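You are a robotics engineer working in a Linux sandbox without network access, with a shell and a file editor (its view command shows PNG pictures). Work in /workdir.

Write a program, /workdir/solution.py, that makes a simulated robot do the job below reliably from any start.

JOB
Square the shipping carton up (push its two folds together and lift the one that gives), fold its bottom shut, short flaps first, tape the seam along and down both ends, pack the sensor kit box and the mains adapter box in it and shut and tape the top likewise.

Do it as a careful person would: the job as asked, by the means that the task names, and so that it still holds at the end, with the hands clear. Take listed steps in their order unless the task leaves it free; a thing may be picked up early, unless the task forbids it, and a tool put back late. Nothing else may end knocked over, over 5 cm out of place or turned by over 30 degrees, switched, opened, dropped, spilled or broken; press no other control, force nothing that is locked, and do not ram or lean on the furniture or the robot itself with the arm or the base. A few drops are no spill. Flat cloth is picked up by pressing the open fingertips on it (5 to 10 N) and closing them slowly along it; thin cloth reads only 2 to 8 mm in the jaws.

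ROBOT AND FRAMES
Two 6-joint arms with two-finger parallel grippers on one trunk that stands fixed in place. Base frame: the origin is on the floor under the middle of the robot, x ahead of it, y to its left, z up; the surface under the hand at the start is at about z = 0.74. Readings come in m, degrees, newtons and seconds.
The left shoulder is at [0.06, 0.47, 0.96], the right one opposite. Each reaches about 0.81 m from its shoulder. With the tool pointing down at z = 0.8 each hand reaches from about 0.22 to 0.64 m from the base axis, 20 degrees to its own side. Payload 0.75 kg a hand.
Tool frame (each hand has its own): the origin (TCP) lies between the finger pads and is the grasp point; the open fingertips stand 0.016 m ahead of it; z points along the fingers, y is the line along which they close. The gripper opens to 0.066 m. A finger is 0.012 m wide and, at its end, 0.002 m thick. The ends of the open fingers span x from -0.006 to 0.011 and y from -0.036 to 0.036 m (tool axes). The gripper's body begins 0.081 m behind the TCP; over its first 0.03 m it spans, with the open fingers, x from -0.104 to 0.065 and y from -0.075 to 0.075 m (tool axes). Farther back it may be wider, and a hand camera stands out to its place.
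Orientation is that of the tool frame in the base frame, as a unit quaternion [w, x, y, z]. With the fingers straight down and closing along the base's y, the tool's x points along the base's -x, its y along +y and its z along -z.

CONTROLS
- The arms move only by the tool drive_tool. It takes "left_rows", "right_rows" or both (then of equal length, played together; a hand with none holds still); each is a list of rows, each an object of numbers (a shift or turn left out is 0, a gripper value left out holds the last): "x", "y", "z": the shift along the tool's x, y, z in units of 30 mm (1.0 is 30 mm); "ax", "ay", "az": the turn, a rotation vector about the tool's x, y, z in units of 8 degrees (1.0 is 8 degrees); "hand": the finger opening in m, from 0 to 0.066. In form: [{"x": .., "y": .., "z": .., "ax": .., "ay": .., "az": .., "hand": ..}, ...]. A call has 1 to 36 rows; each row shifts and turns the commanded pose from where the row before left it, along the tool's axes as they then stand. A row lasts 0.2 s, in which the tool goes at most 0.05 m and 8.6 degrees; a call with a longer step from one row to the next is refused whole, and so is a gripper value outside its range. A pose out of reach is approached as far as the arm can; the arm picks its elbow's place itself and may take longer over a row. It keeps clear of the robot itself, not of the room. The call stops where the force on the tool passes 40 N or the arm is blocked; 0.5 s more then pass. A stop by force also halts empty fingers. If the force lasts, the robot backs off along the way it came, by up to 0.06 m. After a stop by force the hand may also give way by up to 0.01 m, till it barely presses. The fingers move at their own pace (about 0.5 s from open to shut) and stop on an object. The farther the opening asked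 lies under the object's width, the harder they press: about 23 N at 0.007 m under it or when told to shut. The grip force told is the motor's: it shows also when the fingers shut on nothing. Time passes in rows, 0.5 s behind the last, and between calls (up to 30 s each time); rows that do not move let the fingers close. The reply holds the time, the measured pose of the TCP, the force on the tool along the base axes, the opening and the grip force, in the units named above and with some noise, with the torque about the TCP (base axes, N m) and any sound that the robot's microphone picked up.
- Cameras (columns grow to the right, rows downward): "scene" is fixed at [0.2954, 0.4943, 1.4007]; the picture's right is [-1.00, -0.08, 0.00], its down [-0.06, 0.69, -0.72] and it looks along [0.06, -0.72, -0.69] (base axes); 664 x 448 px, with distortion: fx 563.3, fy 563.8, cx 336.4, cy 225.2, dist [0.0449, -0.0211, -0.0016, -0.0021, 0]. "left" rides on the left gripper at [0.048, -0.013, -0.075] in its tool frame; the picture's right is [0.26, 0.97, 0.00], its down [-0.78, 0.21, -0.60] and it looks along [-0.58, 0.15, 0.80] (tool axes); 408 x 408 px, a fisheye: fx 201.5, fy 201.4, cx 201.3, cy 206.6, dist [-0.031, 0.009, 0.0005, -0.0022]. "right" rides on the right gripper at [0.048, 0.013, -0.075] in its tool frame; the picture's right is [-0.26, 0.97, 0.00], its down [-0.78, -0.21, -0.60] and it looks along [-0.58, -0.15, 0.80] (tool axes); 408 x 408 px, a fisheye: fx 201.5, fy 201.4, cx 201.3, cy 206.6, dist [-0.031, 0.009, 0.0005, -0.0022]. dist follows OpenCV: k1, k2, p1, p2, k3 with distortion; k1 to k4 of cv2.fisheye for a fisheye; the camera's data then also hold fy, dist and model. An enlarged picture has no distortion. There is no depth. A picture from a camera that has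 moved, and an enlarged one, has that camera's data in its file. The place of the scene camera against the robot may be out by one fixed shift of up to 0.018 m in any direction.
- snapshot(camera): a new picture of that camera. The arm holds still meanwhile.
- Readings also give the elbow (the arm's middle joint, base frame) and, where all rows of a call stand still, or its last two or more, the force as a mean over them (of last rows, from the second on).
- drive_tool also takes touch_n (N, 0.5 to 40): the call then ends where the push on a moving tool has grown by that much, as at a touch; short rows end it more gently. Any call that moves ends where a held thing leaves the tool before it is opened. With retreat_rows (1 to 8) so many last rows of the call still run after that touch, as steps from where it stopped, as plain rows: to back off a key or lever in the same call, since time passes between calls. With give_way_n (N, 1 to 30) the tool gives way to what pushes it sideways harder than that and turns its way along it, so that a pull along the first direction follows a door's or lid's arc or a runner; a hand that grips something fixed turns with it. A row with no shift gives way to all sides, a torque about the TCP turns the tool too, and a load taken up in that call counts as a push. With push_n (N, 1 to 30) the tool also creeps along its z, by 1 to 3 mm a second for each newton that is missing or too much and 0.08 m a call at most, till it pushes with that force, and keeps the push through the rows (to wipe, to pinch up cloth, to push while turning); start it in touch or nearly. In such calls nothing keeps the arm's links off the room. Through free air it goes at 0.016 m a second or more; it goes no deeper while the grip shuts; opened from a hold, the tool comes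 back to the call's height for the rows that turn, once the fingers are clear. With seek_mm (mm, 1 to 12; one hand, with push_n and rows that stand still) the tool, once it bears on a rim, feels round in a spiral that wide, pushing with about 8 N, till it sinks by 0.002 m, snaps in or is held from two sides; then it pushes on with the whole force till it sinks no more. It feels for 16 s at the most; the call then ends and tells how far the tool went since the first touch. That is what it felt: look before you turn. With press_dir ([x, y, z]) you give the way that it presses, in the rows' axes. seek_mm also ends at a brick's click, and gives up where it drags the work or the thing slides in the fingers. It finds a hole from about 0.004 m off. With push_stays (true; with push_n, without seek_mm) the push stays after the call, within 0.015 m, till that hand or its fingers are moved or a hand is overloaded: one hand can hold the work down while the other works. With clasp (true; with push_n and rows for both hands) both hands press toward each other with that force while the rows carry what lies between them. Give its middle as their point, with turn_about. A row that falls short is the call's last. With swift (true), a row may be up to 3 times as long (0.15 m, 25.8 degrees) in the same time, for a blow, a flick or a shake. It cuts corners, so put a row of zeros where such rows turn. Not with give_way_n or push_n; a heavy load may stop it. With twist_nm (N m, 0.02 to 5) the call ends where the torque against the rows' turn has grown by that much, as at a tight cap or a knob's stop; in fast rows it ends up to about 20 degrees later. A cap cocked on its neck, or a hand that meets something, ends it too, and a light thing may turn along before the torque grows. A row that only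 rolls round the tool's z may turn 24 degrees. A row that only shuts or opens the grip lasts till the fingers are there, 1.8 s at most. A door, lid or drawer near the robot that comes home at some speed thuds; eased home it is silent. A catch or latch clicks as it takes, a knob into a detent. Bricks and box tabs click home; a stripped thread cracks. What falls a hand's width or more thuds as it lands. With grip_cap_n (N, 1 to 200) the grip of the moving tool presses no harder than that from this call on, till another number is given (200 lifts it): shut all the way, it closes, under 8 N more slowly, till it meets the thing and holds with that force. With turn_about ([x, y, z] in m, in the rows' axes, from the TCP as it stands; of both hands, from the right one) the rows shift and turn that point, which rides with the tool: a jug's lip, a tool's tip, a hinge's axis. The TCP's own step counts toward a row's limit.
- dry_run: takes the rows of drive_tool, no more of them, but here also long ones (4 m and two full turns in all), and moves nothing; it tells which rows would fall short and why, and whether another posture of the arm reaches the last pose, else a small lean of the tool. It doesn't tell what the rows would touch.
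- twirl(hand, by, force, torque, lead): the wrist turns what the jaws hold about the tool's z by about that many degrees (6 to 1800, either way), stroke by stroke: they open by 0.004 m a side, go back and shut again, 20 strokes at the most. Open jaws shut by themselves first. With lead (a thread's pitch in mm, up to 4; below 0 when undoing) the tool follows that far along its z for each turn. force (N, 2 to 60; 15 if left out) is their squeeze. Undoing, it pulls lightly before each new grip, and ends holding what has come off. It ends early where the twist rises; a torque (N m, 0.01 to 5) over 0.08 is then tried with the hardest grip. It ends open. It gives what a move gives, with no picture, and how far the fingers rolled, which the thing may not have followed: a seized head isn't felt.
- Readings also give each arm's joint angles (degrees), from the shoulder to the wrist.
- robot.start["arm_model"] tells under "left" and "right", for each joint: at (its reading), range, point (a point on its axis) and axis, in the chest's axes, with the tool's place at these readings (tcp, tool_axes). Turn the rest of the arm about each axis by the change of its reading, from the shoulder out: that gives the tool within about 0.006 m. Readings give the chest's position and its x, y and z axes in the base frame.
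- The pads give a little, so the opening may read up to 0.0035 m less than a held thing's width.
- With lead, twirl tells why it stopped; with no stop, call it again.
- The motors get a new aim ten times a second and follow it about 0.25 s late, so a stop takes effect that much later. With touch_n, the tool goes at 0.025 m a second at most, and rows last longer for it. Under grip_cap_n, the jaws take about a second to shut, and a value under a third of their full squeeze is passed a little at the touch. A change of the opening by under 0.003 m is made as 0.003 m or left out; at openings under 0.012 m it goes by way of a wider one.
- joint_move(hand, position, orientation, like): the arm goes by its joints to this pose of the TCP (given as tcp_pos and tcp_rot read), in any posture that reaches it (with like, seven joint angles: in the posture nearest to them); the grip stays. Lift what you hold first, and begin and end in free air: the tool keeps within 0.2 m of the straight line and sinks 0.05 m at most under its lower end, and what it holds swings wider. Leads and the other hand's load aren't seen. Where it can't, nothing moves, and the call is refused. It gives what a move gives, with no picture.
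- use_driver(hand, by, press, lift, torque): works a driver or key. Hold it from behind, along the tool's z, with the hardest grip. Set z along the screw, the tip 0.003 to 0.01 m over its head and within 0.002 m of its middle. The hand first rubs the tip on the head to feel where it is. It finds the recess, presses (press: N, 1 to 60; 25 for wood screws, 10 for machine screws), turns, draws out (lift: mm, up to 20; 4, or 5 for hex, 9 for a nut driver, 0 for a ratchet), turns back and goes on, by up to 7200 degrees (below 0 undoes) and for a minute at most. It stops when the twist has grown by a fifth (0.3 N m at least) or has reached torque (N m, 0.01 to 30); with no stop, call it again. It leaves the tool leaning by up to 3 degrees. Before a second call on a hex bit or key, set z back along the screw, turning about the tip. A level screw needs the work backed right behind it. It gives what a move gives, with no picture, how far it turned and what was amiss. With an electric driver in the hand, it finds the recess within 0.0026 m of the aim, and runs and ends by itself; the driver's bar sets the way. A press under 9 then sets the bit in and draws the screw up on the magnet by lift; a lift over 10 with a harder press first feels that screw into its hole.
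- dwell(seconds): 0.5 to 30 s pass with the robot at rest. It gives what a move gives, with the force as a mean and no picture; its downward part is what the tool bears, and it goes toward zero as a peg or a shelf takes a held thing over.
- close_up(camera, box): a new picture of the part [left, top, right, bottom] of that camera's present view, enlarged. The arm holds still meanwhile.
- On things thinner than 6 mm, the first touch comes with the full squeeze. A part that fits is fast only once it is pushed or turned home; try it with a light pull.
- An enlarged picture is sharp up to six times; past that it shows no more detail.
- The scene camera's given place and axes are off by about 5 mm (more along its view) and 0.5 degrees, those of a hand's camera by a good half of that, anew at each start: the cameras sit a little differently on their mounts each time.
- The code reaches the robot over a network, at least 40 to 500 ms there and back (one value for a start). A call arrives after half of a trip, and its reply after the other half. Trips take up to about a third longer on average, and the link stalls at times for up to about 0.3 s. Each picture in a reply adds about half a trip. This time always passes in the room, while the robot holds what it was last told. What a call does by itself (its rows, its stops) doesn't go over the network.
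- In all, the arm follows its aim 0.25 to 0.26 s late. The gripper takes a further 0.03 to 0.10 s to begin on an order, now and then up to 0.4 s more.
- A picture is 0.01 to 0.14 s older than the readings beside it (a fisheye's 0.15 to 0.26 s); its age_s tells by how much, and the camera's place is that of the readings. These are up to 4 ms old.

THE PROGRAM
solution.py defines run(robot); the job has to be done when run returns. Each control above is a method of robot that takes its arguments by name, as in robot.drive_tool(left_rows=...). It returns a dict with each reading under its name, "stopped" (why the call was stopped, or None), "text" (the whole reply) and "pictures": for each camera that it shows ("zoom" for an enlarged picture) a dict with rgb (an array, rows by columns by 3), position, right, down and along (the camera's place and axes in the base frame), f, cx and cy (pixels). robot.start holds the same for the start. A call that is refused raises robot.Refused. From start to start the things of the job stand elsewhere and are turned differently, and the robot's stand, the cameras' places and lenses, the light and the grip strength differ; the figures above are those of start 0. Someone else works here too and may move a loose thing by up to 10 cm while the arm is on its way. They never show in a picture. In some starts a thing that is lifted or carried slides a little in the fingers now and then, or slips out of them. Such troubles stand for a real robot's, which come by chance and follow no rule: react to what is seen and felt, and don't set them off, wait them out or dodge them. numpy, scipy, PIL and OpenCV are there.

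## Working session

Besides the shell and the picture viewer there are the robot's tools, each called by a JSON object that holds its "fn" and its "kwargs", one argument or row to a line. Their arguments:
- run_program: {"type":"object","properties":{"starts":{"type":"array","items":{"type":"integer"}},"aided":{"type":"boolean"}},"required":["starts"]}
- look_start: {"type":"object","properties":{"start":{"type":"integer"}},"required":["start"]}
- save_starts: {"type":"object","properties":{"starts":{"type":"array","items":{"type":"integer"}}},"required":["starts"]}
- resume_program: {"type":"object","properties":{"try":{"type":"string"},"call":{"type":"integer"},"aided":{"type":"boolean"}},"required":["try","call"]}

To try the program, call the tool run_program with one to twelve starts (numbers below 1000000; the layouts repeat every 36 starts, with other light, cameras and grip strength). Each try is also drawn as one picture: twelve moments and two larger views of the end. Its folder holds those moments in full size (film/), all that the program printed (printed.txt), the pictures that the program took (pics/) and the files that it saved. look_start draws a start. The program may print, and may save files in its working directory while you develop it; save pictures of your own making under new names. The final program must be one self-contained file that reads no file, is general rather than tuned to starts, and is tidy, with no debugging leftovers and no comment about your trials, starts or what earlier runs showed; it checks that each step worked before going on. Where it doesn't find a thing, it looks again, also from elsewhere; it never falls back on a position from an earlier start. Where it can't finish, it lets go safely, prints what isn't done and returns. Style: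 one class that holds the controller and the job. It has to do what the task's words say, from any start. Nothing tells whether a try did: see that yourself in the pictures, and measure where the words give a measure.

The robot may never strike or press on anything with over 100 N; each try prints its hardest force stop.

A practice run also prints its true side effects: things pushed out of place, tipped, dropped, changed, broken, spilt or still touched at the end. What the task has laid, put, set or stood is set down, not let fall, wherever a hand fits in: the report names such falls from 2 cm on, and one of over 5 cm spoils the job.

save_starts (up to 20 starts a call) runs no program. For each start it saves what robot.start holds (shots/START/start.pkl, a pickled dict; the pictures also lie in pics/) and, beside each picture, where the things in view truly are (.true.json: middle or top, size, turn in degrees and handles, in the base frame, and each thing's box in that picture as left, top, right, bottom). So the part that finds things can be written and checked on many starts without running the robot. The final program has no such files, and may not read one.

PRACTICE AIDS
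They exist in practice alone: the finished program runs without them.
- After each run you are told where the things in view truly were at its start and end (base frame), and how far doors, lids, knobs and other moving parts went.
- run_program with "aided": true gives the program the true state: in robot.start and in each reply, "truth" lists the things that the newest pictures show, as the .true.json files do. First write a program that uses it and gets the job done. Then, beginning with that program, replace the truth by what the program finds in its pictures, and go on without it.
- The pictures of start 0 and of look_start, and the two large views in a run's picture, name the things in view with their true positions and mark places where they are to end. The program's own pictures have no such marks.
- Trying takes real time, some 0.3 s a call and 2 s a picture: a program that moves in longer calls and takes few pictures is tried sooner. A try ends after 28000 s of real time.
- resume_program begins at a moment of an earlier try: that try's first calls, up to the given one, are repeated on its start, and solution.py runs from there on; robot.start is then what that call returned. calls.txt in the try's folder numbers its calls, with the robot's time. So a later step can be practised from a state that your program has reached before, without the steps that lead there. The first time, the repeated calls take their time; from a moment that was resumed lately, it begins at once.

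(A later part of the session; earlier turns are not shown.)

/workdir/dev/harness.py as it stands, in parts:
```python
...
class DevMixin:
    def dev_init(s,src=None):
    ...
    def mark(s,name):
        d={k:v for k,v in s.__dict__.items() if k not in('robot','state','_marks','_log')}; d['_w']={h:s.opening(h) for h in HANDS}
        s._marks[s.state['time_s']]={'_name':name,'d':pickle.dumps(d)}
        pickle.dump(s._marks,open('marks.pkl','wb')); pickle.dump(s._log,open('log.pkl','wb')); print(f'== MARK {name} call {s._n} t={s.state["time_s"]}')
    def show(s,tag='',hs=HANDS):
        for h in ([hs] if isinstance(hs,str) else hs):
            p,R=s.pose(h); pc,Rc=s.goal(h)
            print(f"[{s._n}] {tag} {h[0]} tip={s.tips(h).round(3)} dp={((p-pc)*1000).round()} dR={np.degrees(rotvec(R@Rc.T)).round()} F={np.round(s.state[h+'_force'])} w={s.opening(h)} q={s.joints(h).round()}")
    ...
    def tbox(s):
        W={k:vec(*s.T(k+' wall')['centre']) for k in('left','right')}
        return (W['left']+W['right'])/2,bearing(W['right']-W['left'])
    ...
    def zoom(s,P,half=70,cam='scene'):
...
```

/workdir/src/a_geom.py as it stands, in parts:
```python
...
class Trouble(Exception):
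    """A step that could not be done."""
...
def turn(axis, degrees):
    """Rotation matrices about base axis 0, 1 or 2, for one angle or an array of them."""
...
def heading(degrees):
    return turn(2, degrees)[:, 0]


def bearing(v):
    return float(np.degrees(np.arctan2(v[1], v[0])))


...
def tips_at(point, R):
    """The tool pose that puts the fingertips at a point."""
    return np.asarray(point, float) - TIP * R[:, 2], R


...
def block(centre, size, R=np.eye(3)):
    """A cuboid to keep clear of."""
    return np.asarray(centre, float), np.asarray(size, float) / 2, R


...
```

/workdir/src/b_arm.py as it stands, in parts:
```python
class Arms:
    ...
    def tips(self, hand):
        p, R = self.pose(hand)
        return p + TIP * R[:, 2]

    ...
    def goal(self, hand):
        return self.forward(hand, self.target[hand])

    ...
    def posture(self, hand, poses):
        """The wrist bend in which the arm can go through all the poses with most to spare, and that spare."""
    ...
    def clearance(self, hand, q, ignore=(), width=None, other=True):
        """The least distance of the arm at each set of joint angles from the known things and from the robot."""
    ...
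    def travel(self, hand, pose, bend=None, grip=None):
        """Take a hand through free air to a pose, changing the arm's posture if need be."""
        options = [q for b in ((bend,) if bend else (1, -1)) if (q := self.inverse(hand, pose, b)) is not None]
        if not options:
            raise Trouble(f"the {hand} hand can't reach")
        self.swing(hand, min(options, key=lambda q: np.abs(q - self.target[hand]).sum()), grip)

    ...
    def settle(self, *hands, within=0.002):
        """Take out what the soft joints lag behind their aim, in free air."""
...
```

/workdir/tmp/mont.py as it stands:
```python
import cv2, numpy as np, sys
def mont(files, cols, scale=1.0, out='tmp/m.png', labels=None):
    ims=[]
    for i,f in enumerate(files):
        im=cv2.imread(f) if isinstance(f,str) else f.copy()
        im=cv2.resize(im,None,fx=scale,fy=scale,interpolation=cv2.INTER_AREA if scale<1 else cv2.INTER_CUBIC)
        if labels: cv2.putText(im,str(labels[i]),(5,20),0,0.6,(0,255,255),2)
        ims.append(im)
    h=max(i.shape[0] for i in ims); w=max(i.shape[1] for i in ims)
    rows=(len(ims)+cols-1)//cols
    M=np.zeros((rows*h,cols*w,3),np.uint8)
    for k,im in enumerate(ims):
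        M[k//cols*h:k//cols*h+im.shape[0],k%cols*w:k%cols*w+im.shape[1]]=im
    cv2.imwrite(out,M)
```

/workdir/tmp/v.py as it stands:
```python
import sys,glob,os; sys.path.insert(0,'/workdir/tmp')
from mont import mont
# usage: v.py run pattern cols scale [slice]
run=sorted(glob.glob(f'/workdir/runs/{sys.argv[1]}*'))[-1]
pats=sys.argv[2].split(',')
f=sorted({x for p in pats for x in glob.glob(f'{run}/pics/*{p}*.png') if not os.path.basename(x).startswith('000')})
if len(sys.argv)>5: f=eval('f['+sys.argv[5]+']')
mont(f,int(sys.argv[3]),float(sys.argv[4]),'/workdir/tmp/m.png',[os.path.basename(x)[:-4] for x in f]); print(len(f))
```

{"fn": "resume_program", "kwargs": {
  "try": "033_start9",
  "call": 108,
  "aided": true
}}

```text
start 9: the program ran to its end; ended at 317 s after 19 calls; force stops 0; side effects: pk carton left bottom is still touched; pk carton right bottom is still touched; picture: runs/034_start9/film.png
truly, at the start (base frame, m): sensor kit box middle [0.631, 0.087, 0.76], turned 86.0 degrees; shipping carton inside top [0.406, -0.058, 0.818], turned -90.0 degrees; mains adapter box middle [0.5, 0.184, 0.76], turned 149.0 degrees; shipping carton back bottom flap middle [0.36, -0.208, 0.751], turned to 0.0 degrees (shut 90.0, open 0.0); shipping carton left bottom flap middle [0.366, -0.028, 0.748], turned to 0.0 degrees (shut 90.0, open 0.0); shipping carton front bottom flap middle [0.361, -0.058, 0.742], turned to 0.0 degrees (shut 90.0, open 0.0); blue patch lead middle [0.363, 0.322, 0.743]; shipping carton right bottom flap middle [0.364, -0.238, 0.744], turned to -0.0 degrees (shut 90.0, open 0.0); shipping carton back wall middle [0.449, -0.209, 0.751], turned to 178.0 degrees (shut 90.0, open 0.0); shipping carton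 left wall middle [0.45, -0.029, 0.748], turned to 2.0 degrees (shut 90.0, open 0.0); blue patch plug middle [0.472, 0.298, 0.746], turned -90.0 degrees; shipping carton right wall middle [0.449, -0.239, 0.744], turned to 2.0 degrees (shut 90.0, open 0.0); blue patch plug middle [0.472, 0.346, 0.746], turned -90.0 degrees; shipping carton left top flap middle [0.535, -0.029, 0.748], turned to 0.0 degrees (shut 90.0, open 0.0); shipping carton back top flap middle [0.538, -0.209, 0.751], turned to 0.0 degrees (shut 90.0, open 0.0); shipping carton front top flap middle [0.539, -0.059, 0.742], turned to 0.0 degrees (shut 90.0, open 0.0)
truly, at the end (base frame, m): shipping carton middle [0.311, -0.033, 0.866], turned -102.0 degrees; sensor kit box middle [0.646, 0.088, 0.76], turned 95.0 degrees; shipping carton inside top [0.386, -0.049, 0.911], turned -102.0 degrees; mains adapter box middle [0.523, 0.164, 0.76], turned 153.0 degrees; shipping carton back bottom flap middle [0.461, -0.071, 0.955], turned to -1.1 degrees (shut 90.0, open 0.0); shipping carton right bottom flap middle [0.371, -0.121, 0.924], turned to 73.4 degrees (shut 90.0, open 0.0); shipping carton left bottom flap middle [0.4, 0.018, 0.926], turned to 70.6 degrees (shut 90.0, open 0.0); shipping carton front bottom flap middle [0.31, -0.033, 0.955], turned to -1.4 degrees (shut 90.0, open 0.0); shipping carton back wall middle [0.46, -0.071, 0.866], turned to 91.9 degrees (shut 90.0, open 0.0); shipping carton right wall middle [0.362, -0.156, 0.866], turned to 88.1 degrees (shut 90.0, open 0.0); shipping carton left wall middle [0.409, 0.053, 0.866], turned to 88.1 degrees (shut 90.0, open 0.0); shipping carton back top flap middle [0.459, -0.07, 0.778], turned to 1.4 degrees (shut 90.0, open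 0.0); shipping carton right top flap middle [0.362, -0.156, 0.782], turned to 0.4 degrees (shut 90.0, open 0.0); shipping carton left top flap middle [0.408, 0.053, 0.781], turned to 0.0 degrees (shut 90.0, open 0.0); shipping carton front top flap middle [0.31, -0.033, 0.778], turned to -0.6 degrees (shut 90.0, open 0.0); blue patch lead middle [0.363, 0.322, 0.743]
truly, parts that move: shipping carton back bottom flap turns from 90 (shut) to 0 (open) degrees: 0 at the start, -1.2 to 0 on the way, -1.1 at the end; shipping carton left bottom flap turns from 90 (shut) to 0 (open) degrees: 0 at the start, 0 to 76.5 on the way, 70.6 at the end; shipping carton front bottom flap turns from 90 (shut) to 0 (open) degrees: 0 at the start, -1.5 to 0 on the way, -1.4 at the end; shipping carton right bottom flap turns from 90 (shut) to 0 (open) degrees: -0 at the start, -0 to 78.2 on the way, 73.4 at the end; shipping carton back wall turns from 90 (shut) to 0 (open) degrees: 178 at the start, 91.9 to 178 on the way, 91.9 at the end; shipping carton left wall turns from 90 (shut) to 0 (open) degrees: 2 at the start, 2 to 88.1 on the way, 88.1 at the end; shipping carton right wall turns from 90 (shut) to 0 (open) degrees: 2 at the start, 2 to 88.1 on the way, 88.1 at the end; shipping carton left top flap turns from 90 (shut) to 0 (open) degrees: 0 at the start, 0 to 0 on the way, 0 at the end
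restored in 291.8 292.2
[109]  wall 88 bot L72 R72 F-2 B-1 top L0 R0 F1 B2 c=[ 0.383 -0.051  0.866] yaw=-103 tilt=90
[109]  l tip=[0.282 0.024 0.973] dp=[ 0. -0.  0.] dR=[ 0. -0. -0.] F=[ 2. -2. -1.] w=0.0 q=[ 49.  11. 102.  49.  49. -82.]
[109]  r tip=[ 0.412 -0.057  0.931] dp=[-0.  1.  1.] dR=[ 0. -0.  0.] F=[7. 8. 1.] w=0.0 q=[50. 41. 49.  0. 90. 62.]
[110] open r tip=[ 0.412 -0.057  0.937] dp=[0. 0. 6.] dR=[ 1. -1.  0.] F=[5. 8. 4.] w=0.0655 q=[50. 40. 49.  0. 90. 62.]
[111]  wall 88 bot L67 R68 F-2 B-1 top L0 R0 F1 B2 c=[ 0.383 -0.051  0.866] yaw=-102 tilt=90
0.1
[112] 0.01 r tip=[ 0.413 -0.057  0.935] dp=[ 0.  1. 12.] dR=[ 1. -1.  0.] F=[5. 6. 7.] w=0.064 q=[50. 40. 50.  0. 88. 62.]
[113]  wall 88 bot L68 R69 F-2 B-1 top L0 R0 F1 B2 c=[ 0.383 -0.051  0.866] yaw=-102 tilt=90
0.0
[114] 0.002 r tip=[ 0.414 -0.057  0.932] dp=[ 1.  1. 18.] dR=[ 1. -1.  0.] F=[ 2.  3. 12.] w=0.0621 q=[49. 40. 51.  0. 87. 62.]
[115]  wall 88 bot L70 R72 F-2 B-1 top L0 R0 F0 B2 c=[ 0.384 -0.051  0.866] yaw=-103 tilt=90
0.1
[116] -0.005 r tip=[ 0.416 -0.057  0.928] dp=[ 3.  1. 21.] dR=[ 2. -1.  0.] F=[ 1.  0. 16.] w=0.0595 q=[49. 40. 52.  0. 86. 62.]
[117]  wall 88 bot L73 R75 F-2 B-1 top L0 R0 F-1 B3 c=[ 0.386 -0.052  0.866] yaw=-102 tilt=90
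0.1
[118] -0.01 r tip=[ 0.416 -0.057  0.925] dp=[ 3.  1. 23.] dR=[ 2. -1. -0.] F=[-4. -6. 14.] w=0.0581 q=[49. 40. 53.  0. 85. 62.]
[119]  wall 88 bot L76 R78 F-2 B-1 top L0 R0 F-1 B3 c=[ 0.386 -0.052  0.866] yaw=-102 tilt=90
0.0
== MARK held call 119 t=303.2
[121] 0.057 r tip=[ 0.416 -0.057  0.92 ] dp=[ 3.  0. 17.] dR=[ 2. -1. -1.] F=[-1. -1. 13.] w=0.0513 q=[49. 40. 53.  0. 85. 62.]
[122]  wall 88 bot L70 R72 F-2 B-1 top L0 R0 F-1 B1 c=[ 0.385 -0.052  0.866] yaw=-102 tilt=90
0.0
[124] 0.054 r tip=[ 0.416 -0.057  0.919] dp=[ 3.  0. 16.] dR=[ 2. -1. -1.] F=[-1. -0. 10.] w=0.0505 q=[49. 40. 53.  0. 85. 62.]
[125]  wall 88 bot L70 R73 F-2 B-1 top L0 R0 F-1 B1 c=[ 0.385 -0.052  0.866] yaw=-103 tilt=90
0.1
```

```bash
cd /workdir; head -22 runs/034*/printed.txt | cut -c1-150
```

```text
restored in 291.8 292.2
[109]  wall 88 bot L72 R72 F-2 B-1 top L0 R0 F1 B2 c=[ 0.383 -0.051  0.866] yaw=-103 tilt=90
[109]  l tip=[0.282 0.024 0.973] dp=[ 0. -0.  0.] dR=[ 0. -0. -0.] F=[ 2. -2. -1.] w=0.0 q=[ 49.  11. 102.  49.  49. -82.]
[109]  r tip=[ 0.412 -0.057  0.931] dp=[-0.  1.  1.] dR=[ 0. -0.  0.] F=[7. 8. 1.] w=0.0 q=[50. 41. 49.  0. 90. 62.]
[110] open r tip=[ 0.412 -0.057  0.937] dp=[0. 0. 6.] dR=[ 1. -1.  0.] F=[5. 8. 4.] w=0.0655 q=[50. 40. 49.  0. 90. 62.]
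[111]  wall 88 bot L67 R68 F-2 B-1 top L0 R0 F1 B2 c=[ 0.383 -0.051  0.866] yaw=-102 tilt=90
0.1
[112] 0.01 r tip=[ 0.413 -0.057  0.935] dp=[ 0.  1. 12.] dR=[ 1. -1.  0.] F=[5. 6. 7.] w=0.064 q=[50. 40. 50.  0. 88. 62.]
[113]  wall 88 bot L68 R69 F-2 B-1 top L0 R0 F1 B2 c=[ 0.383 -0.051  0.866] yaw=-102 tilt=90
0.0
[114] 0.002 r tip=[ 0.414 -0.057  0.932] dp=[ 1.  1. 18.] dR=[ 1. -1.  0.] F=[ 2.  3. 12.] w=0.0621 q=[49. 40. 51.  0. 87. 62.]
[115]  wall 88 bot L70 R72 F-2 B-1 top L0 R0 F0 B2 c=[ 0.384 -0.051  0.866] yaw=-103 tilt=90
0.1
[116] -0.005 r tip=[ 0.416 -0.057  0.928] dp=[ 3.  1. 21.] dR=[ 2. -1.  0.] F=[ 1.  0. 16.] w=0.0595 q=[49. 40. 52.  0. 86. 62.]
[117]  wall 88 bot L73 R75 F-2 B-1 top L0 R0 F-1 B3 c=[ 0.386 -0.052  0.866] yaw=-102 tilt=90
0.1
[118] -0.01 r tip=[ 0.416 -0.057  0.925] dp=[ 3.  1. 23.] dR=[ 2. -1. -0.] F=[-4. -6. 14.] w=0.0581 q=[49. 40. 53.  0. 85. 62.]
[119]  wall 88 bot L76 R78 F-2 B-1 top L0 R0 F-1 B3 c=[ 0.386 -0.052  0.866] yaw=-102 tilt=90
0.0
== MARK held call 119 t=303.2
[121] 0.057 r tip=[ 0.416 -0.057  0.92 ] dp=[ 3.  0. 17.] dR=[ 2. -1. -1.] F=[-1. -1. 13.] w=0.0513 q=[49. 40. 53.  0. 85. 62.]
[122]  wall 88 bot L70 R72 F-2 B-1 top L0 R0 F-1 B1 c=[ 0.385 -0.052  0.866] yaw=-102 tilt=90
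```

```bash
cd /workdir; grep -n "14[45]\.\|146\." runs/031*/calls.txt; cat > solution.py <<'E'
for f in ('src/a_geom','src/b_arm','dev/harness'): exec(open(f'/workdir/{f}.py').read())
class D(DevMixin,Arms): pass
def run(robot):
    d=D(robot); d.dev_init('031'); d.fl()
    c,yaw=d.tbox(); c[2]=0.9145
    t=heading(yaw+180); w=np.cross(Z,t)   # t toward left; w toward robot
    d.solids['carton']=block((c[0],c[1],0.866),(0.215,0.155,0.252),turn(2,yaw))
    for m in (1,-1):   # side of first long flap: m*w
        def P(sig,l,z,rho,pitch=45):
            o={}
            for h in HANDS:
                R=aim(bearing(-SIDE[h]*t),pitch); sg=np.sign(R[:,1]@w)*m   # sg*y points outward
                R=R@turn(2,rho*sg); out=sg*R[:,1]
                assert out[2]>-1e-6
                o[h]=tips_at(c+SIDE[h]*t*(0.106-sig)+m*w*(0.0715-l)+Z*z+out*0.034,R)
            return o
        arc=[P(0.038*np.sin(np.radians(a))-0.004*np.cos(np.radians(a)),0.04,0.038*np.cos(np.radians(a)),15) for a in (0,25,50,75,100)]
        A=[P(-0.03,0.04,0.04,15)]+arc
        B=[P(0.035,0.04,-0.007,r) for r in (30,45,60,75,90)]
        C=[P(0.015,0.042,-0.004,90),P(-0.015,0.042,-0.004,90),P(-0.018,0.045,-0.025,90),P(-0.018,0.05,-0.045,90)]
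        b={h:d.posture(h,[p[h] for p in A+B+C]) for h in HANDS}; print(m,b)
        if all(v[0] for v in b.values()): break
    d.go(**{h:tips_at(d.tips(h)+SIDE[h]*t*0.03,d.goal(h)[1]) for h in HANDS},grip={h:0.066 for h in HANDS})
    for h in HANDS: d.travel(h,A[0][h],b[h][0])
    d.settle(*HANDS); d.mark('pre')
    for k,p in enumerate(arc):
        a=np.radians(25*k); d.go(0.008,**p,push={h:5*(-SIDE[h]*t*np.cos(a)-Z*np.sin(a)) for h in HANDS})
    d.show('short'); d.fl(); d.zoom(c,100); d.mark('short')
    for k,p in enumerate(B+C):
        d.go(0.008,**p,push={h:-Z*(4 if k<6 else 2) for h in HANDS}); d.show(k); d.fl()
        if k in(2,4,6,8): d.zoom(c,100)
        if max(np.linalg.norm(d.state[h+'_force']) for h in HANDS)>25: return
    d.mark('M')
    d.go(0.01,**P(-0.018,0.03,0.05,90),push={h:0*Z for h in HANDS}); d.fl(); d.mark('end')
E
python3 dev/offline.py 031 pre | grep -v "^\[" | cut -c1-200
```

```text
57:57 144.0 s drive_tool
58:58 145.2 s drive_tool
restored pre 145.2 145.2
1 {'left': (1, np.float64(36.20910238289325)), 'right': (1, np.float64(15.557047351780746))}
== MARK pre call 66 t=153.5
== MARK short call 74 t=159.2
== MARK M call 96 t=171.29999999999998
== MARK end call 98 t=173.79999999999998
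```

{"fn": "resume_program", "kwargs": {
  "try": "031_start9",
  "call": 58,
  "aided": true
}}

```text
start 9: the program crashed; ended at 190 s after 34 calls; force stops 1, the hardest at 40 N; side effects: pk carton right bottom is still touched; pk carton front bottom is still touched; picture: runs/035_start9/film.png
truly, at the start (base frame, m): sensor kit box middle [0.631, 0.087, 0.76], turned 86.0 degrees; shipping carton inside top [0.406, -0.058, 0.818], turned -90.0 degrees; mains adapter box middle [0.5, 0.184, 0.76], turned 149.0 degrees; shipping carton back bottom flap middle [0.36, -0.208, 0.751], turned to 0.0 degrees (shut 90.0, open 0.0); shipping carton left bottom flap middle [0.366, -0.028, 0.748], turned to 0.0 degrees (shut 90.0, open 0.0); shipping carton front bottom flap middle [0.361, -0.058, 0.742], turned to 0.0 degrees (shut 90.0, open 0.0); blue patch lead middle [0.363, 0.322, 0.743]; shipping carton right bottom flap middle [0.364, -0.238, 0.744], turned to -0.0 degrees (shut 90.0, open 0.0); shipping carton back wall middle [0.449, -0.209, 0.751], turned to 178.0 degrees (shut 90.0, open 0.0); shipping carton left wall middle [0.45, -0.029, 0.748], turned to 2.0 degrees (shut 90.0, open 0.0); blue patch plug middle [0.472, 0.298, 0.746], turned -90.0 degrees; shipping carton right wall middle [0.449, -0.239, 0.744], turned to 2.0 degrees (shut 90.0, open 0.0); blue patch plug middle [0.472, 0.346, 0.746], turned -90.0 degrees; shipping carton left top flap middle [0.535, -0.029, 0.748], turned to 0.0 degrees (shut 90.0, open 0.0); shipping carton back top flap middle [0.538, -0.209, 0.751], turned to 0.0 degrees (shut 90.0, open 0.0); shipping carton front top flap middle [0.539, -0.059, 0.742], turned to 0.0 degrees (shut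 90.0, open 0.0)
truly, at the end (base frame, m): shipping carton middle [0.333, -0.094, 0.866], turned -108.0 degrees; sensor kit box middle [0.646, 0.088, 0.76], turned 95.0 degrees; shipping carton inside top [0.406, -0.118, 0.91], turned -108.0 degrees; mains adapter box middle [0.523, 0.164, 0.76], turned 153.0 degrees; shipping carton front bottom flap middle [0.348, -0.099, 0.952], turned to 23.6 degrees (shut 90.0, open 0.0); shipping carton right bottom flap middle [0.384, -0.181, 0.901], turned to 106.9 degrees (shut 90.0, open 0.0); shipping carton right wall middle [0.374, -0.216, 0.865], turned to 92.5 degrees (shut 90.0, open 0.0); shipping carton left wall middle [0.44, -0.013, 0.865], turned to 92.5 degrees (shut 90.0, open 0.0); shipping carton left bottom flap middle [0.431, -0.049, 0.92], turned to 77.4 degrees (shut 90.0, open 0.0); shipping carton back bottom flap middle [0.482, -0.136, 0.953], turned to -0.6 degrees (shut 90.0, open 0.0); shipping carton left top flap middle [0.439, -0.013, 0.78], turned to 0.0 degrees (shut 90.0, open 0.0); shipping carton back wall middle [0.481, -0.135, 0.864], turned to 87.5 degrees (shut 90.0, open 0.0); shipping carton front top flap middle [0.33, -0.093, 0.778], turned to -3.2 degrees (shut 90.0, open 0.0); shipping carton right top flap middle [0.372, -0.215, 0.78], turned to 0.4 degrees (shut 90.0, open 0.0); shipping carton back top flap middle [0.471, -0.132, 0.777], turned to 14.3 degrees (shut 90.0, open 0.0); blue patch plug middle [0.472, 0.298, 0.746], turned -90.0 degrees
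truly, parts that move: shipping carton back bottom flap turns from 90 (shut) to 0 (open) degrees: 0 at the start, -0.6 to 0 on the way, -0.6 at the end; shipping carton left bottom flap turns from 90 (shut) to 0 (open) degrees: 0 at the start, 0 to 115.4 on the way, 77.4 at the end; shipping carton front bottom flap turns from 90 (shut) to 0 (open) degrees: 0 at the start, 0 to 31.4 on the way, 23.6 at the end; shipping carton right bottom flap turns from 90 (shut) to 0 (open) degrees: -0 at the start, -0 to 116.5 on the way, 106.9 at the end; shipping carton back wall turns from 90 (shut) to 0 (open) degrees: 178 at the start, 87.4 to 178 on the way, 87.5 at the end; shipping carton left wall turns from 90 (shut) to 0 (open) degrees: 2 at the start, 2 to 92.6 on the way, 92.5 at the end; shipping carton right wall turns from 90 (shut) to 0 (open) degrees: 2 at the start, 2 to 92.6 on the way, 92.5 at the end; shipping carton left top flap turns from 90 (shut) to 0 (open) degrees: 0 at the start, 0 to 0 on the way, 0 at the end
 51.  48. -11.]
[80] 3 r tip=[ 0.31  -0.094  0.924] dp=[-6.  2. -6.] dR=[-1.  0.  1.] F=[-5. -3.  4.] w=0.0655 q=[ 46.   3. 123.  58.  28.  -6.]
[81]  wall 90 bot L111 R111 F21 B0 top L0 R0 F-2 B7 c=[ 0.377 -0.062  0.866] yaw=-102 tilt=90
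[82] 4 l tip=[ 0.336 -0.004  0.926] dp=[-7.  0. -5.] dR=[ 1. -2. -4.] F=[-5.  8.  2.] w=0.0659 q=[47. 25. 90. 50. 49.  2.]
[82] 4 r tip=[ 0.314 -0.095  0.924] dp=[-10.   1.  -8.] dR=[-1. -2.  4.] F=[-3. -6.  1.] w=0.0657 q=[ 45.   4. 122.  58.  29.   5.]
[83]  wall 90 bot L113 R113 F31 B0 top L0 R0 F-0 B5 c=[ 0.382 -0.064  0.867] yaw=-103 tilt=90
[85] 5 l tip=[0.332 0.001 0.935] dp=[-17. -14.  -0.] dR=[-1.  0. -2.] F=[  3. -10.   2.] w=0.0652 q=[46. 23. 92. 52. 50.  2.]
[85] 5 r tip=[ 0.305 -0.105  0.93 ] dp=[-17.  11.  -4.] dR=[-0. -0.  3.] F=[ 3. 14. -4.] w=0.0661 q=[ 44.   1. 124.  60.  30.   5.]
[86]  wall 90 bot L104 R108 F27 B0 top L0 R0 F-0 B3 c=[ 0.38  -0.076  0.867] yaw=-105 tilt=90
[87] 6 l tip=[0.353 0.045 0.927] dp=[-2.  1. -7.] dR=[ 1.  1. -0.] F=[ 5. -4. -1.] w=0.0659 q=[40. 21. 97. 52. 52. -1.]
[87] 6 r tip=[ 0.314 -0.146  0.932] dp=[-3.  0. -2.] dR=[-0.  0.  1.] F=[3. 3. 2.] w=0.0659 q=[ 38.  -3. 129.  61.  33.   1.]
[88]  wall 92 bot L78 R105 F25 B0 top L0 R0 F0 B2 c=[ 0.388 -0.11   0.868] yaw=-107 tilt=91
[90] 7 l tip=[0.358 0.047 0.909] dp=[-1.  1. -5.] dR=[ 0.  0. -0.] F=[-0. -1.  2.] w=0.0659 q=[40. 22. 98. 54. 50. -5.]
[90] 7 r tip=[ 0.319 -0.143  0.927] dp=[-1.  6. 13.] dR=[ 1. -1.  1.] F=[-3. -2. 20.] w=0.0652 q=[ 37.  -2. 130.  68.  31.  -7.]
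[91]  wall 93 bot L78 R111 F26 B-0 top L0 R0 F-3 B6 c=[ 0.394 -0.112  0.866] yaw=-108 tilt=90
  !![92] stopped in row 3 (right hand): the force on the tool passed its limit at 40 N (the readings are from after the stop); the commanded pose is now the measured one
Traceback (most recent call last):
  File "solution.py", line 30, in run
    d.go(0.008,**p,push={h:-Z*(4 if k<6 else 2) for h in HANDS}); d.show(k); d.fl()
    ~~~~^^^^^^^^^^^^^^^^^^^^^^^^^^^^^^^^^^^^^^^^^^^^^^^^^^^^^^^^
  File "<string>", line 226, in go
  File "<string>", line 212, in play
<run_path>.Trouble: the arm stopped: stopped in row 3 (right hand): the force on the tool passed its limit at 40 N (the readings are from after the stop); the commanded pose is now the measured one
```

```bash
cd /workdir; head -18 runs/035*/printed.txt | cut -c1-150;  python3 tmp/v.py 035 zoom 3 0.7
```

```text
restored pre 145.2 145.2
[59]  wall 91 bot L0 R-0 F1 B0 top L0 R0 F2 B-1 c=[ 0.365 -0.056  0.866] yaw=-101 tilt=90
1 {'left': (1, np.float64(36.20910238289325)), 'right': (1, np.float64(15.557047351780746))}
== MARK pre call 64 t=155.2
[69] short l tip=[0.318 0.018 0.914] dp=[4. 1. 0.] dR=[-0. -0.  0.] F=[ 1. -1.  8.] w=0.0657 q=[ 46.  20. 101.  56.  44. -77.]
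[69] short r tip=[ 0.29  -0.106  0.909] dp=[-0. -2. -5.] dR=[-1.  0.  0.] F=[ 0. -0.  7.] w=0.0657 q=[ 47.   1. 129.  66.  24. -73.]
[70]  wall 90 bot L114 R116 F1 B0 top L0 R0 F-1 B1 c=[ 0.367 -0.059  0.866] yaw=-101 tilt=90
== MARK short call 72 t=163.7
[73] 0 l tip=[0.316 0.012 0.919] dp=[-0. -2. -1.] dR=[-0. -0. -0.] F=[-1. -0.  5.] w=0.0655 q=[ 47.  20.  99.  55.  45. -60.]
[73] 0 r tip=[ 0.291 -0.102  0.914] dp=[-2.  1. -5.] dR=[-1.  0.  1.] F=[-1.  1. -0.] w=0.0659 q=[ 47.   2. 128.  64.  25. -56.]
[74]  wall 89 bot L115 R115 F1 B0 top L0 R0 F3 B-0 c=[ 0.362 -0.059  0.866] yaw=-101 tilt=90
[75] 1 l tip=[0.32  0.006 0.924] dp=[-1. -2. -0.] dR=[ 0. -1. -1.] F=[-2.  2.  4.] w=0.0659 q=[ 47.  21.  97.  53.  46. -43.]
[75] 1 r tip=[ 0.299 -0.099  0.921] dp=[-1. -0. -4.] dR=[-0.  0.  1.] F=[-1.  0.  2.] w=0.0657 q=[ 47.   2. 126.  62.  25. -39.]
[76]  wall 89 bot L112 R112 F10 B0 top L0 R0 F4 B-1 c=[ 0.361 -0.059  0.866] yaw=-101 tilt=90
[77] 2 l tip=[0.324 0.001 0.927] dp=[-4. -1. -1.] dR=[-0. -0. -1.] F=[-4.  5.  5.] w=0.0657 q=[ 47.  22.  95.  52.  47. -27.]
[77] 2 r tip=[ 0.303 -0.096  0.924] dp=[-4.  1. -4.] dR=[-1. -0.  1.] F=[-4. -2.  4.] w=0.0657 q=[ 46.   2. 124.  60.  27. -23.]
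[78]  wall 89 bot L111 R111 F18 B0 top L0 R0 F0 B3 c=[ 0.366 -0.06   0.866] yaw=-101 tilt=90
[80] 3 l tip=[ 0.331 -0.002  0.928] dp=[-4. -0. -3.] dR=[ 0. -0. -1.] F=[-5.  5.  4.] w=0.0657 q=[ 47.  23.  92.  51.  48. -11.]
4
```

View /workdir/tmp/m.png

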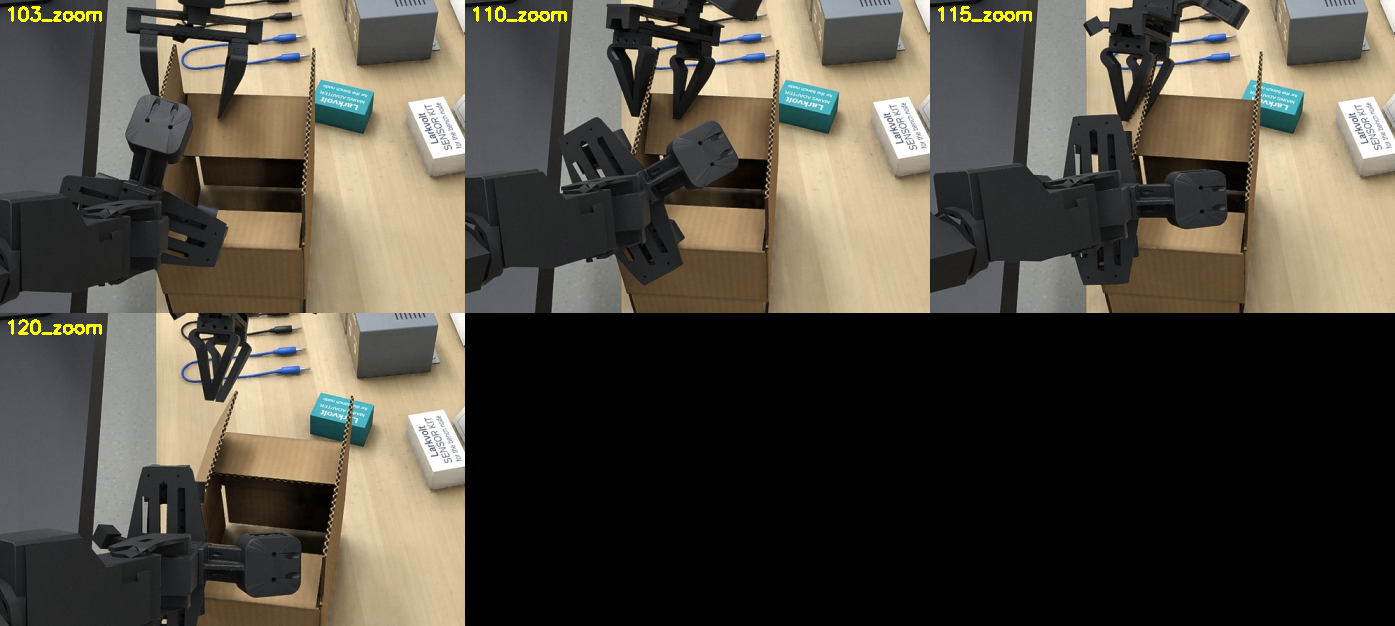

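```bash
cd /workdir; cat > solution.py <<'E'
for f in ('src/a_geom','src/b_arm','dev/harness'): exec(open(f'/workdir/{f}.py').read())
class D(DevMixin,Arms): pass
def run(robot):
    d=D(robot); d.dev_init('031'); d.fl()
    def frame():
        c,yaw=d.tbox(); c[2]=0.9145; t=heading(yaw+180); return c,t,np.cross(Z,t)
    c,t,w=frame()
    def arc(n,half,phi,r,off,R,shift=0):
        a=np.radians(phi); along=Z*np.cos(a)-n*np.sin(a); face=n*np.cos(a)+Z*np.sin(a)
        return tips_at(c+shift+n*half+along*r+face*off,R),-face
    def guard():
        if max(np.linalg.norm(d.state[h+'_force']) for h in HANDS)>28: raise Trouble('force')
    d.solids['carton']=block((c[0],c[1],0.866),(0.215,0.155,0.252),turn(2,bearing(t)))
    n={'left':w,'right':-w}; R={'left':aim(bearing(-t)+10,58),'right':aim(bearing(t)-10,58)}
    W={h:[arc(n[h],0.0715,0,0.1,-0.035,R[h])[0],arc(n[h],0.0715,0,0.055,-0.035,R[h])[0]]+[arc(n[h],0.0715,-a,0.055,-0.006,R[h])[0] for a in (0,20,40,60,75)] for h in HANDS}
    b={h:d.posture(h,W[h]) for h in HANDS}; print(b)
    for h in HANDS: d.travel(h,W[h][0],b[h][0])
    print('clear',d.clearance('left',d.target['left']))
    d.go(**{h:W[h][1] for h in HANDS}); d.settle(*HANDS); d.show('in')
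    for k,a in enumerate((0,20,40,60,75)):
        d.go(0.01,**{h:W[h][k+2] for h in HANDS},push={h:-4*arc(n[h],0,-a,0,0,R[h])[1] for h in HANDS}); guard()
    d.show('splay'); d.fl()
    d.go(**{h:W[h][0] for h in HANDS},push={h:0*Z for h in HANDS}); d.fl('splayed'); d.zoom(c,110); d.mark('splayed')
    c,t,w=frame()
    # short flaps
    RL=aim(bearing(-t),50); RR=lambda lean: aim(bearing(-t),90-lean)
    A=[arc(-t,0.106,0,0.045,0.04,RR(-15))[0]]+[arc(-t,0.106,a,0.045,0.006,RR(l))[0] for a,l in ((0,-15),(25,-15),(50,-10),(75,-5),(100,0),(125,5),(145,10),(165,12))]
    B=[arc(t,0.106,0,0.04,0.04,RL,w*0.012)[0]]+[arc(t,0.106,a,0.04,0.006,RL,w*0.012)[0] for a in (0,25,50,75,100,105,108,110)]
    b={'left':d.posture('left',B),'right':d.posture('right',A)}; print(b)
    d.travel('left',B[0],b['left'][0]); d.travel('right',A[0],b['right'][0]); d.settle(*HANDS)
    for k,(a,bb) in enumerate(zip((0,25,50,75,100,125,145,165),(0,25,50,75,100,105,108,110))):
        fa=arc(-t,0,a,0,0,RL)[1]*5; fb=arc(t,0,bb,0,0,RL)[1]*5
        if a>100: fb=-Z*7-t*(fa@t)*0.7
        d.go(0.01,left=B[k+1],right=A[k+1],push={'left':fb,'right':fa}); guard()
        if a>=100: d.show(a); d.fl()
    d.zoom(c,110)
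    d.go(0.012,right=[A[-2],arc(-t,0.106,120,0.06,0.01,RR(5))[0],arc(-t,0.106,60,0.08,0.02,RR(0))[0]],left=B[-1],push={'left':-Z*7,'right':0*Z}); d.fl('deep'); d.mark('deep')
    c,t,w=frame()
    R=aim(bearing(t)-25,55)
    M=[arc(-w,0.0715,-45,0.11,0.04,R)[0],arc(-w,0.0715,-45,0.06,0.03,R)[0]]+[arc(-w,0.0715,a,0.058,0.008,R)[0] for a in (-35,-10,15,40,60,80,92)]
    b=d.posture('right',M); print(b); d.travel('right',M[0],b[0]); d.go(right=M[1]); d.settle('right')
    for k,a in enumerate((-35,-10,15,40,60)):
        f=arc(-w,0,max(a,0),0,0,R)[1]*4.5
        d.go(0.01,right=M[k+2],left=B[-1],push={'right':f,'left':-Z*8-w*(f@w)*0.7}); d.show(a); d.fl(); guard()
    d.zoom(c,110); d.mark('M60')
    d.go(left=(B[-1][0]-RL[:,2]*0.07,RL),push={'left':0*Z}); d.fl('left out')
    d.go(0.01,right=M[-2:],push={'right':-Z*7}); d.show('M'); d.fl(); d.mark('M')
    c,t,w=frame()
    R=aim(bearing(-t)+10,55)
    N=[arc(w,0.0715,-45,0.11,0.04,R,t*0.03)[0],arc(w,0.0715,-45,0.06,0.03,R,t*0.03)[0]]+[arc(w,0.0715,a,0.058,0.008,R,t*0.03)[0] for a in (-35,-10,15,40,60,80,92)]
    b=d.posture('left',N); print(b); d.travel('left',N[0],b[0]); d.go(left=N[1]); d.settle('left')
    for k,a in enumerate((-35,-10,15,40,60,80,92)):
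        f=arc(w,0,max(a,0),0,0,R)[1]*4.5
        d.go(0.01,left=N[k+2],right=M[-1],push={'left':f,'right':-Z*8-w*(f@w)*0.7}); d.fl(a); guard()
    d.show('shut'); d.zoom(c,110); d.mark('shut')
    d.go(0.012,**{h:(d.goal(h)[0]+Z*0.08+s*w*0.025,d.goal(h)[1]) for h,s in(('left',1),('right',-1))},push={h:0*Z for h in HANDS}); d.fl('free'); d.zoom(c,110); d.mark('free')
E
python3 dev/offline.py 031 pre 2>&1| grep -v "^\[" | cut -c1-200
```

```text
restored pre 145.2 145.2
{'left': (1, np.float64(33.71821709329863)), 'right': (1, np.float64(37.65606200676127))}
clear 0.014982885321159285
== MARK splayed call 76 t=162.10000000000002
{'left': (1, np.float64(40.29677352643853)), 'right': (1, np.float64(18.704791919928766))}
== MARK deep call 97 t=186.2000000000001
(1, np.float64(19.320748937415377))
== MARK M60 call 114 t=201.7000000000001
== MARK M call 118 t=204.3000000000001
(1, np.float64(28.417061772566527))
== MARK shut call 139 t=220.0000000000001
== MARK free call 142 t=221.90000000000012
```

```bash
cd /workdir; ls; ls src dev tmp | head -80; cat solution.py
```

```text
dev
pics
runs
shots
solution.py
src
start0
tmp
dev:
__pycache__
fake.py
harness.py
layouts.py
lib.py
offline.py

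src:
a_geom.py
b_arm.py

tmp:
fitk.py
id2.py
ident.py
k.py
k2.py
lay.py
m.png
m0.png
m1.png
m2.png
mont.py
v.py
for f in ('src/a_geom','src/b_arm','dev/harness'): exec(open(f'/workdir/{f}.py').read())
class D(DevMixin,Arms): pass
def run(robot):
    d=D(robot); d.dev_init('031'); d.fl()
    def frame():
        c,yaw=d.tbox(); c[2]=0.9145; t=heading(yaw+180); return c,t,np.cross(Z,t)
    c,t,w=frame()
    def arc(n,half,phi,r,off,R,shift=0):
        a=np.radians(phi); along=Z*np.cos(a)-n*np.sin(a); face=n*np.cos(a)+Z*np.sin(a)
        return tips_at(c+shift+n*half+along*r+face*off,R),-face
    def guard():
        if max(np.linalg.norm(d.state[h+'_force']) for h in HANDS)>28: raise Trouble('force')
    d.solids['carton']=block((c[0],c[1],0.866),(0.215,0.155,0.252),turn(2,bearing(t)))
    n={'left':w,'right':-w}; R={'left':aim(bearing(-t)+10,58),'right':aim(bearing(t)-10,58)}
    W={h:[arc(n[h],0.0715,0,0.1,-0.035,R[h])[0],arc(n[h],0.0715,0,0.055,-0.035,R[h])[0]]+[arc(n[h],0.0715,-a,0.055,-0.006,R[h])[0] for a in (0,20,40,60,75)] for h in HANDS}
    b={h:d.posture(h,W[h]) for h in HANDS}; print(b)
    for h in HANDS: d.travel(h,W[h][0],b[h][0])
    print('clear',d.clearance('left',d.target['left']))
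    d.go(**{h:W[h][1] for h in HANDS}); d.settle(*HANDS); d.show('in')
    for k,a in enumerate((0,20,40,60,75)):
        d.go(0.01,**{h:W[h][k+2] for h in HANDS},push={h:-4*arc(n[h],0,-a,0,0,R[h])[1] for h in HANDS}); guard()
    d.show('splay'); d.fl()
    d.go(**{h:W[h][0] for h in HANDS},push={h:0*Z for h in HANDS}); d.fl('splayed'); d.zoom(c,110); d.mark('splayed')
    c,t,w=frame()
    # short flaps
    RL=aim(bearing(-t),50); RR=lambda lean: aim(bearing(-t),90-lean)
    A=[arc(-t,0.106,0,0.045,0.04,RR(-15))[0]]+[arc(-t,0.106,a,0.045,0.006,RR(l))[0] for a,l in ((0,-15),(25,-15),(50,-10),(75,-5),(100,0),(125,5),(145,10),(165,12))]
    B=[arc(t,0.106,0,0.04,0.04,RL,w*0.012)[0]]+[arc(t,0.106,a,0.04,0.006,RL,w*0.012)[0] for a in (0,25,50,75,100,105,108,110)]
    b={'left':d.posture('left',B),'right':d.posture('right',A)}; print(b)
    d.travel('left',B[0],b['left'][0]); d.travel('right',A[0],b['right'][0]); d.settle(*HANDS)
    for k,(a,bb) in enumerate(zip((0,25,50,75,100,125,145,165),(0,25,50,75,100,105,108,110))):
        fa=arc(-t,0,a,0,0,RL)[1]*5; fb=arc(t,0,bb,0,0,RL)[1]*5
        if a>100: fb=-Z*7-t*(fa@t)*0.7
        d.go(0.01,left=B[k+1],right=A[k+1],push={'left':fb,'right':fa}); guard()
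        if a>=100: d.show(a); d.fl()
    d.zoom(c,110)
    d.go(0.012,right=[A[-2],arc(-t,0.106,120,0.06,0.01,RR(5))[0],arc(-t,0.106,60,0.08,0.02,RR(0))[0]],left=B[-1],push={'left':-Z*7,'right':0*Z}); d.fl('deep'); d.mark('deep')
    c,t,w=frame()
    R=aim(bearing(t)-25,55)
    M=[arc(-w,0.0715,-45,0.11,0.04,R)[0],arc(-w,0.0715,-45,0.06,0.03,R)[0]]+[arc(-w,0.0715,a,0.058,0.008,R)[0] for a in (-35,-10,15,40,60,80,92)]
    b=d.posture('right',M); print(b); d.travel('right',M[0],b[0]); d.go(right=M[1]); d.settle('right')
    for k,a in enumerate((-35,-10,15,40,60)):
        f=arc(-w,0,max(a,0),0,0,R)[1]*4.5
        d.go(0.01,right=M[k+2],left=B[-1],push={'right':f,'left':-Z*8-w*(f@w)*0.7}); d.show(a); d.fl(); guard()
    d.zoom(c,110); d.mark('M60')
    d.go(left=(B[-1][0]-RL[:,2]*0.07,RL),push={'left':0*Z}); d.fl('left out')
    d.go(0.01,right=M[-2:],push={'right':-Z*7}); d.show('M'); d.fl(); d.mark('M')
    c,t,w=frame()
    R=aim(bearing(-t)+10,55)
    N=[arc(w,0.0715,-45,0.11,0.04,R,t*0.03)[0],arc(w,0.0715,-45,0.06,0.03,R,t*0.03)[0]]+[arc(w,0.0715,a,0.058,0.008,R,t*0.03)[0] for a in (-35,-10,15,40,60,80,92)]
    b=d.posture('left',N); print(b); d.travel('left',N[0],b[0]); d.go(left=N[1]); d.settle('left')
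    for k,a in enumerate((-35,-10,15,40,60,80,92)):
        f=arc(w,0,max(a,0),0,0,R)[1]*4.5
        d.go(0.01,left=N[k+2],right=M[-1],push={'left':f,'right':-Z*8-w*(f@w)*0.7}); d.fl(a); guard()
    d.show('shut'); d.zoom(c,110); d.mark('shut')
    d.go(0.012,**{h:(d.goal(h)[0]+Z*0.08+s*w*0.025,d.goal(h)[1]) for h,s in(('left',1),('right',-1))},push={h:0*Z for h in HANDS}); d.fl('free'); d.zoom(c,110); d.mark('free')
```

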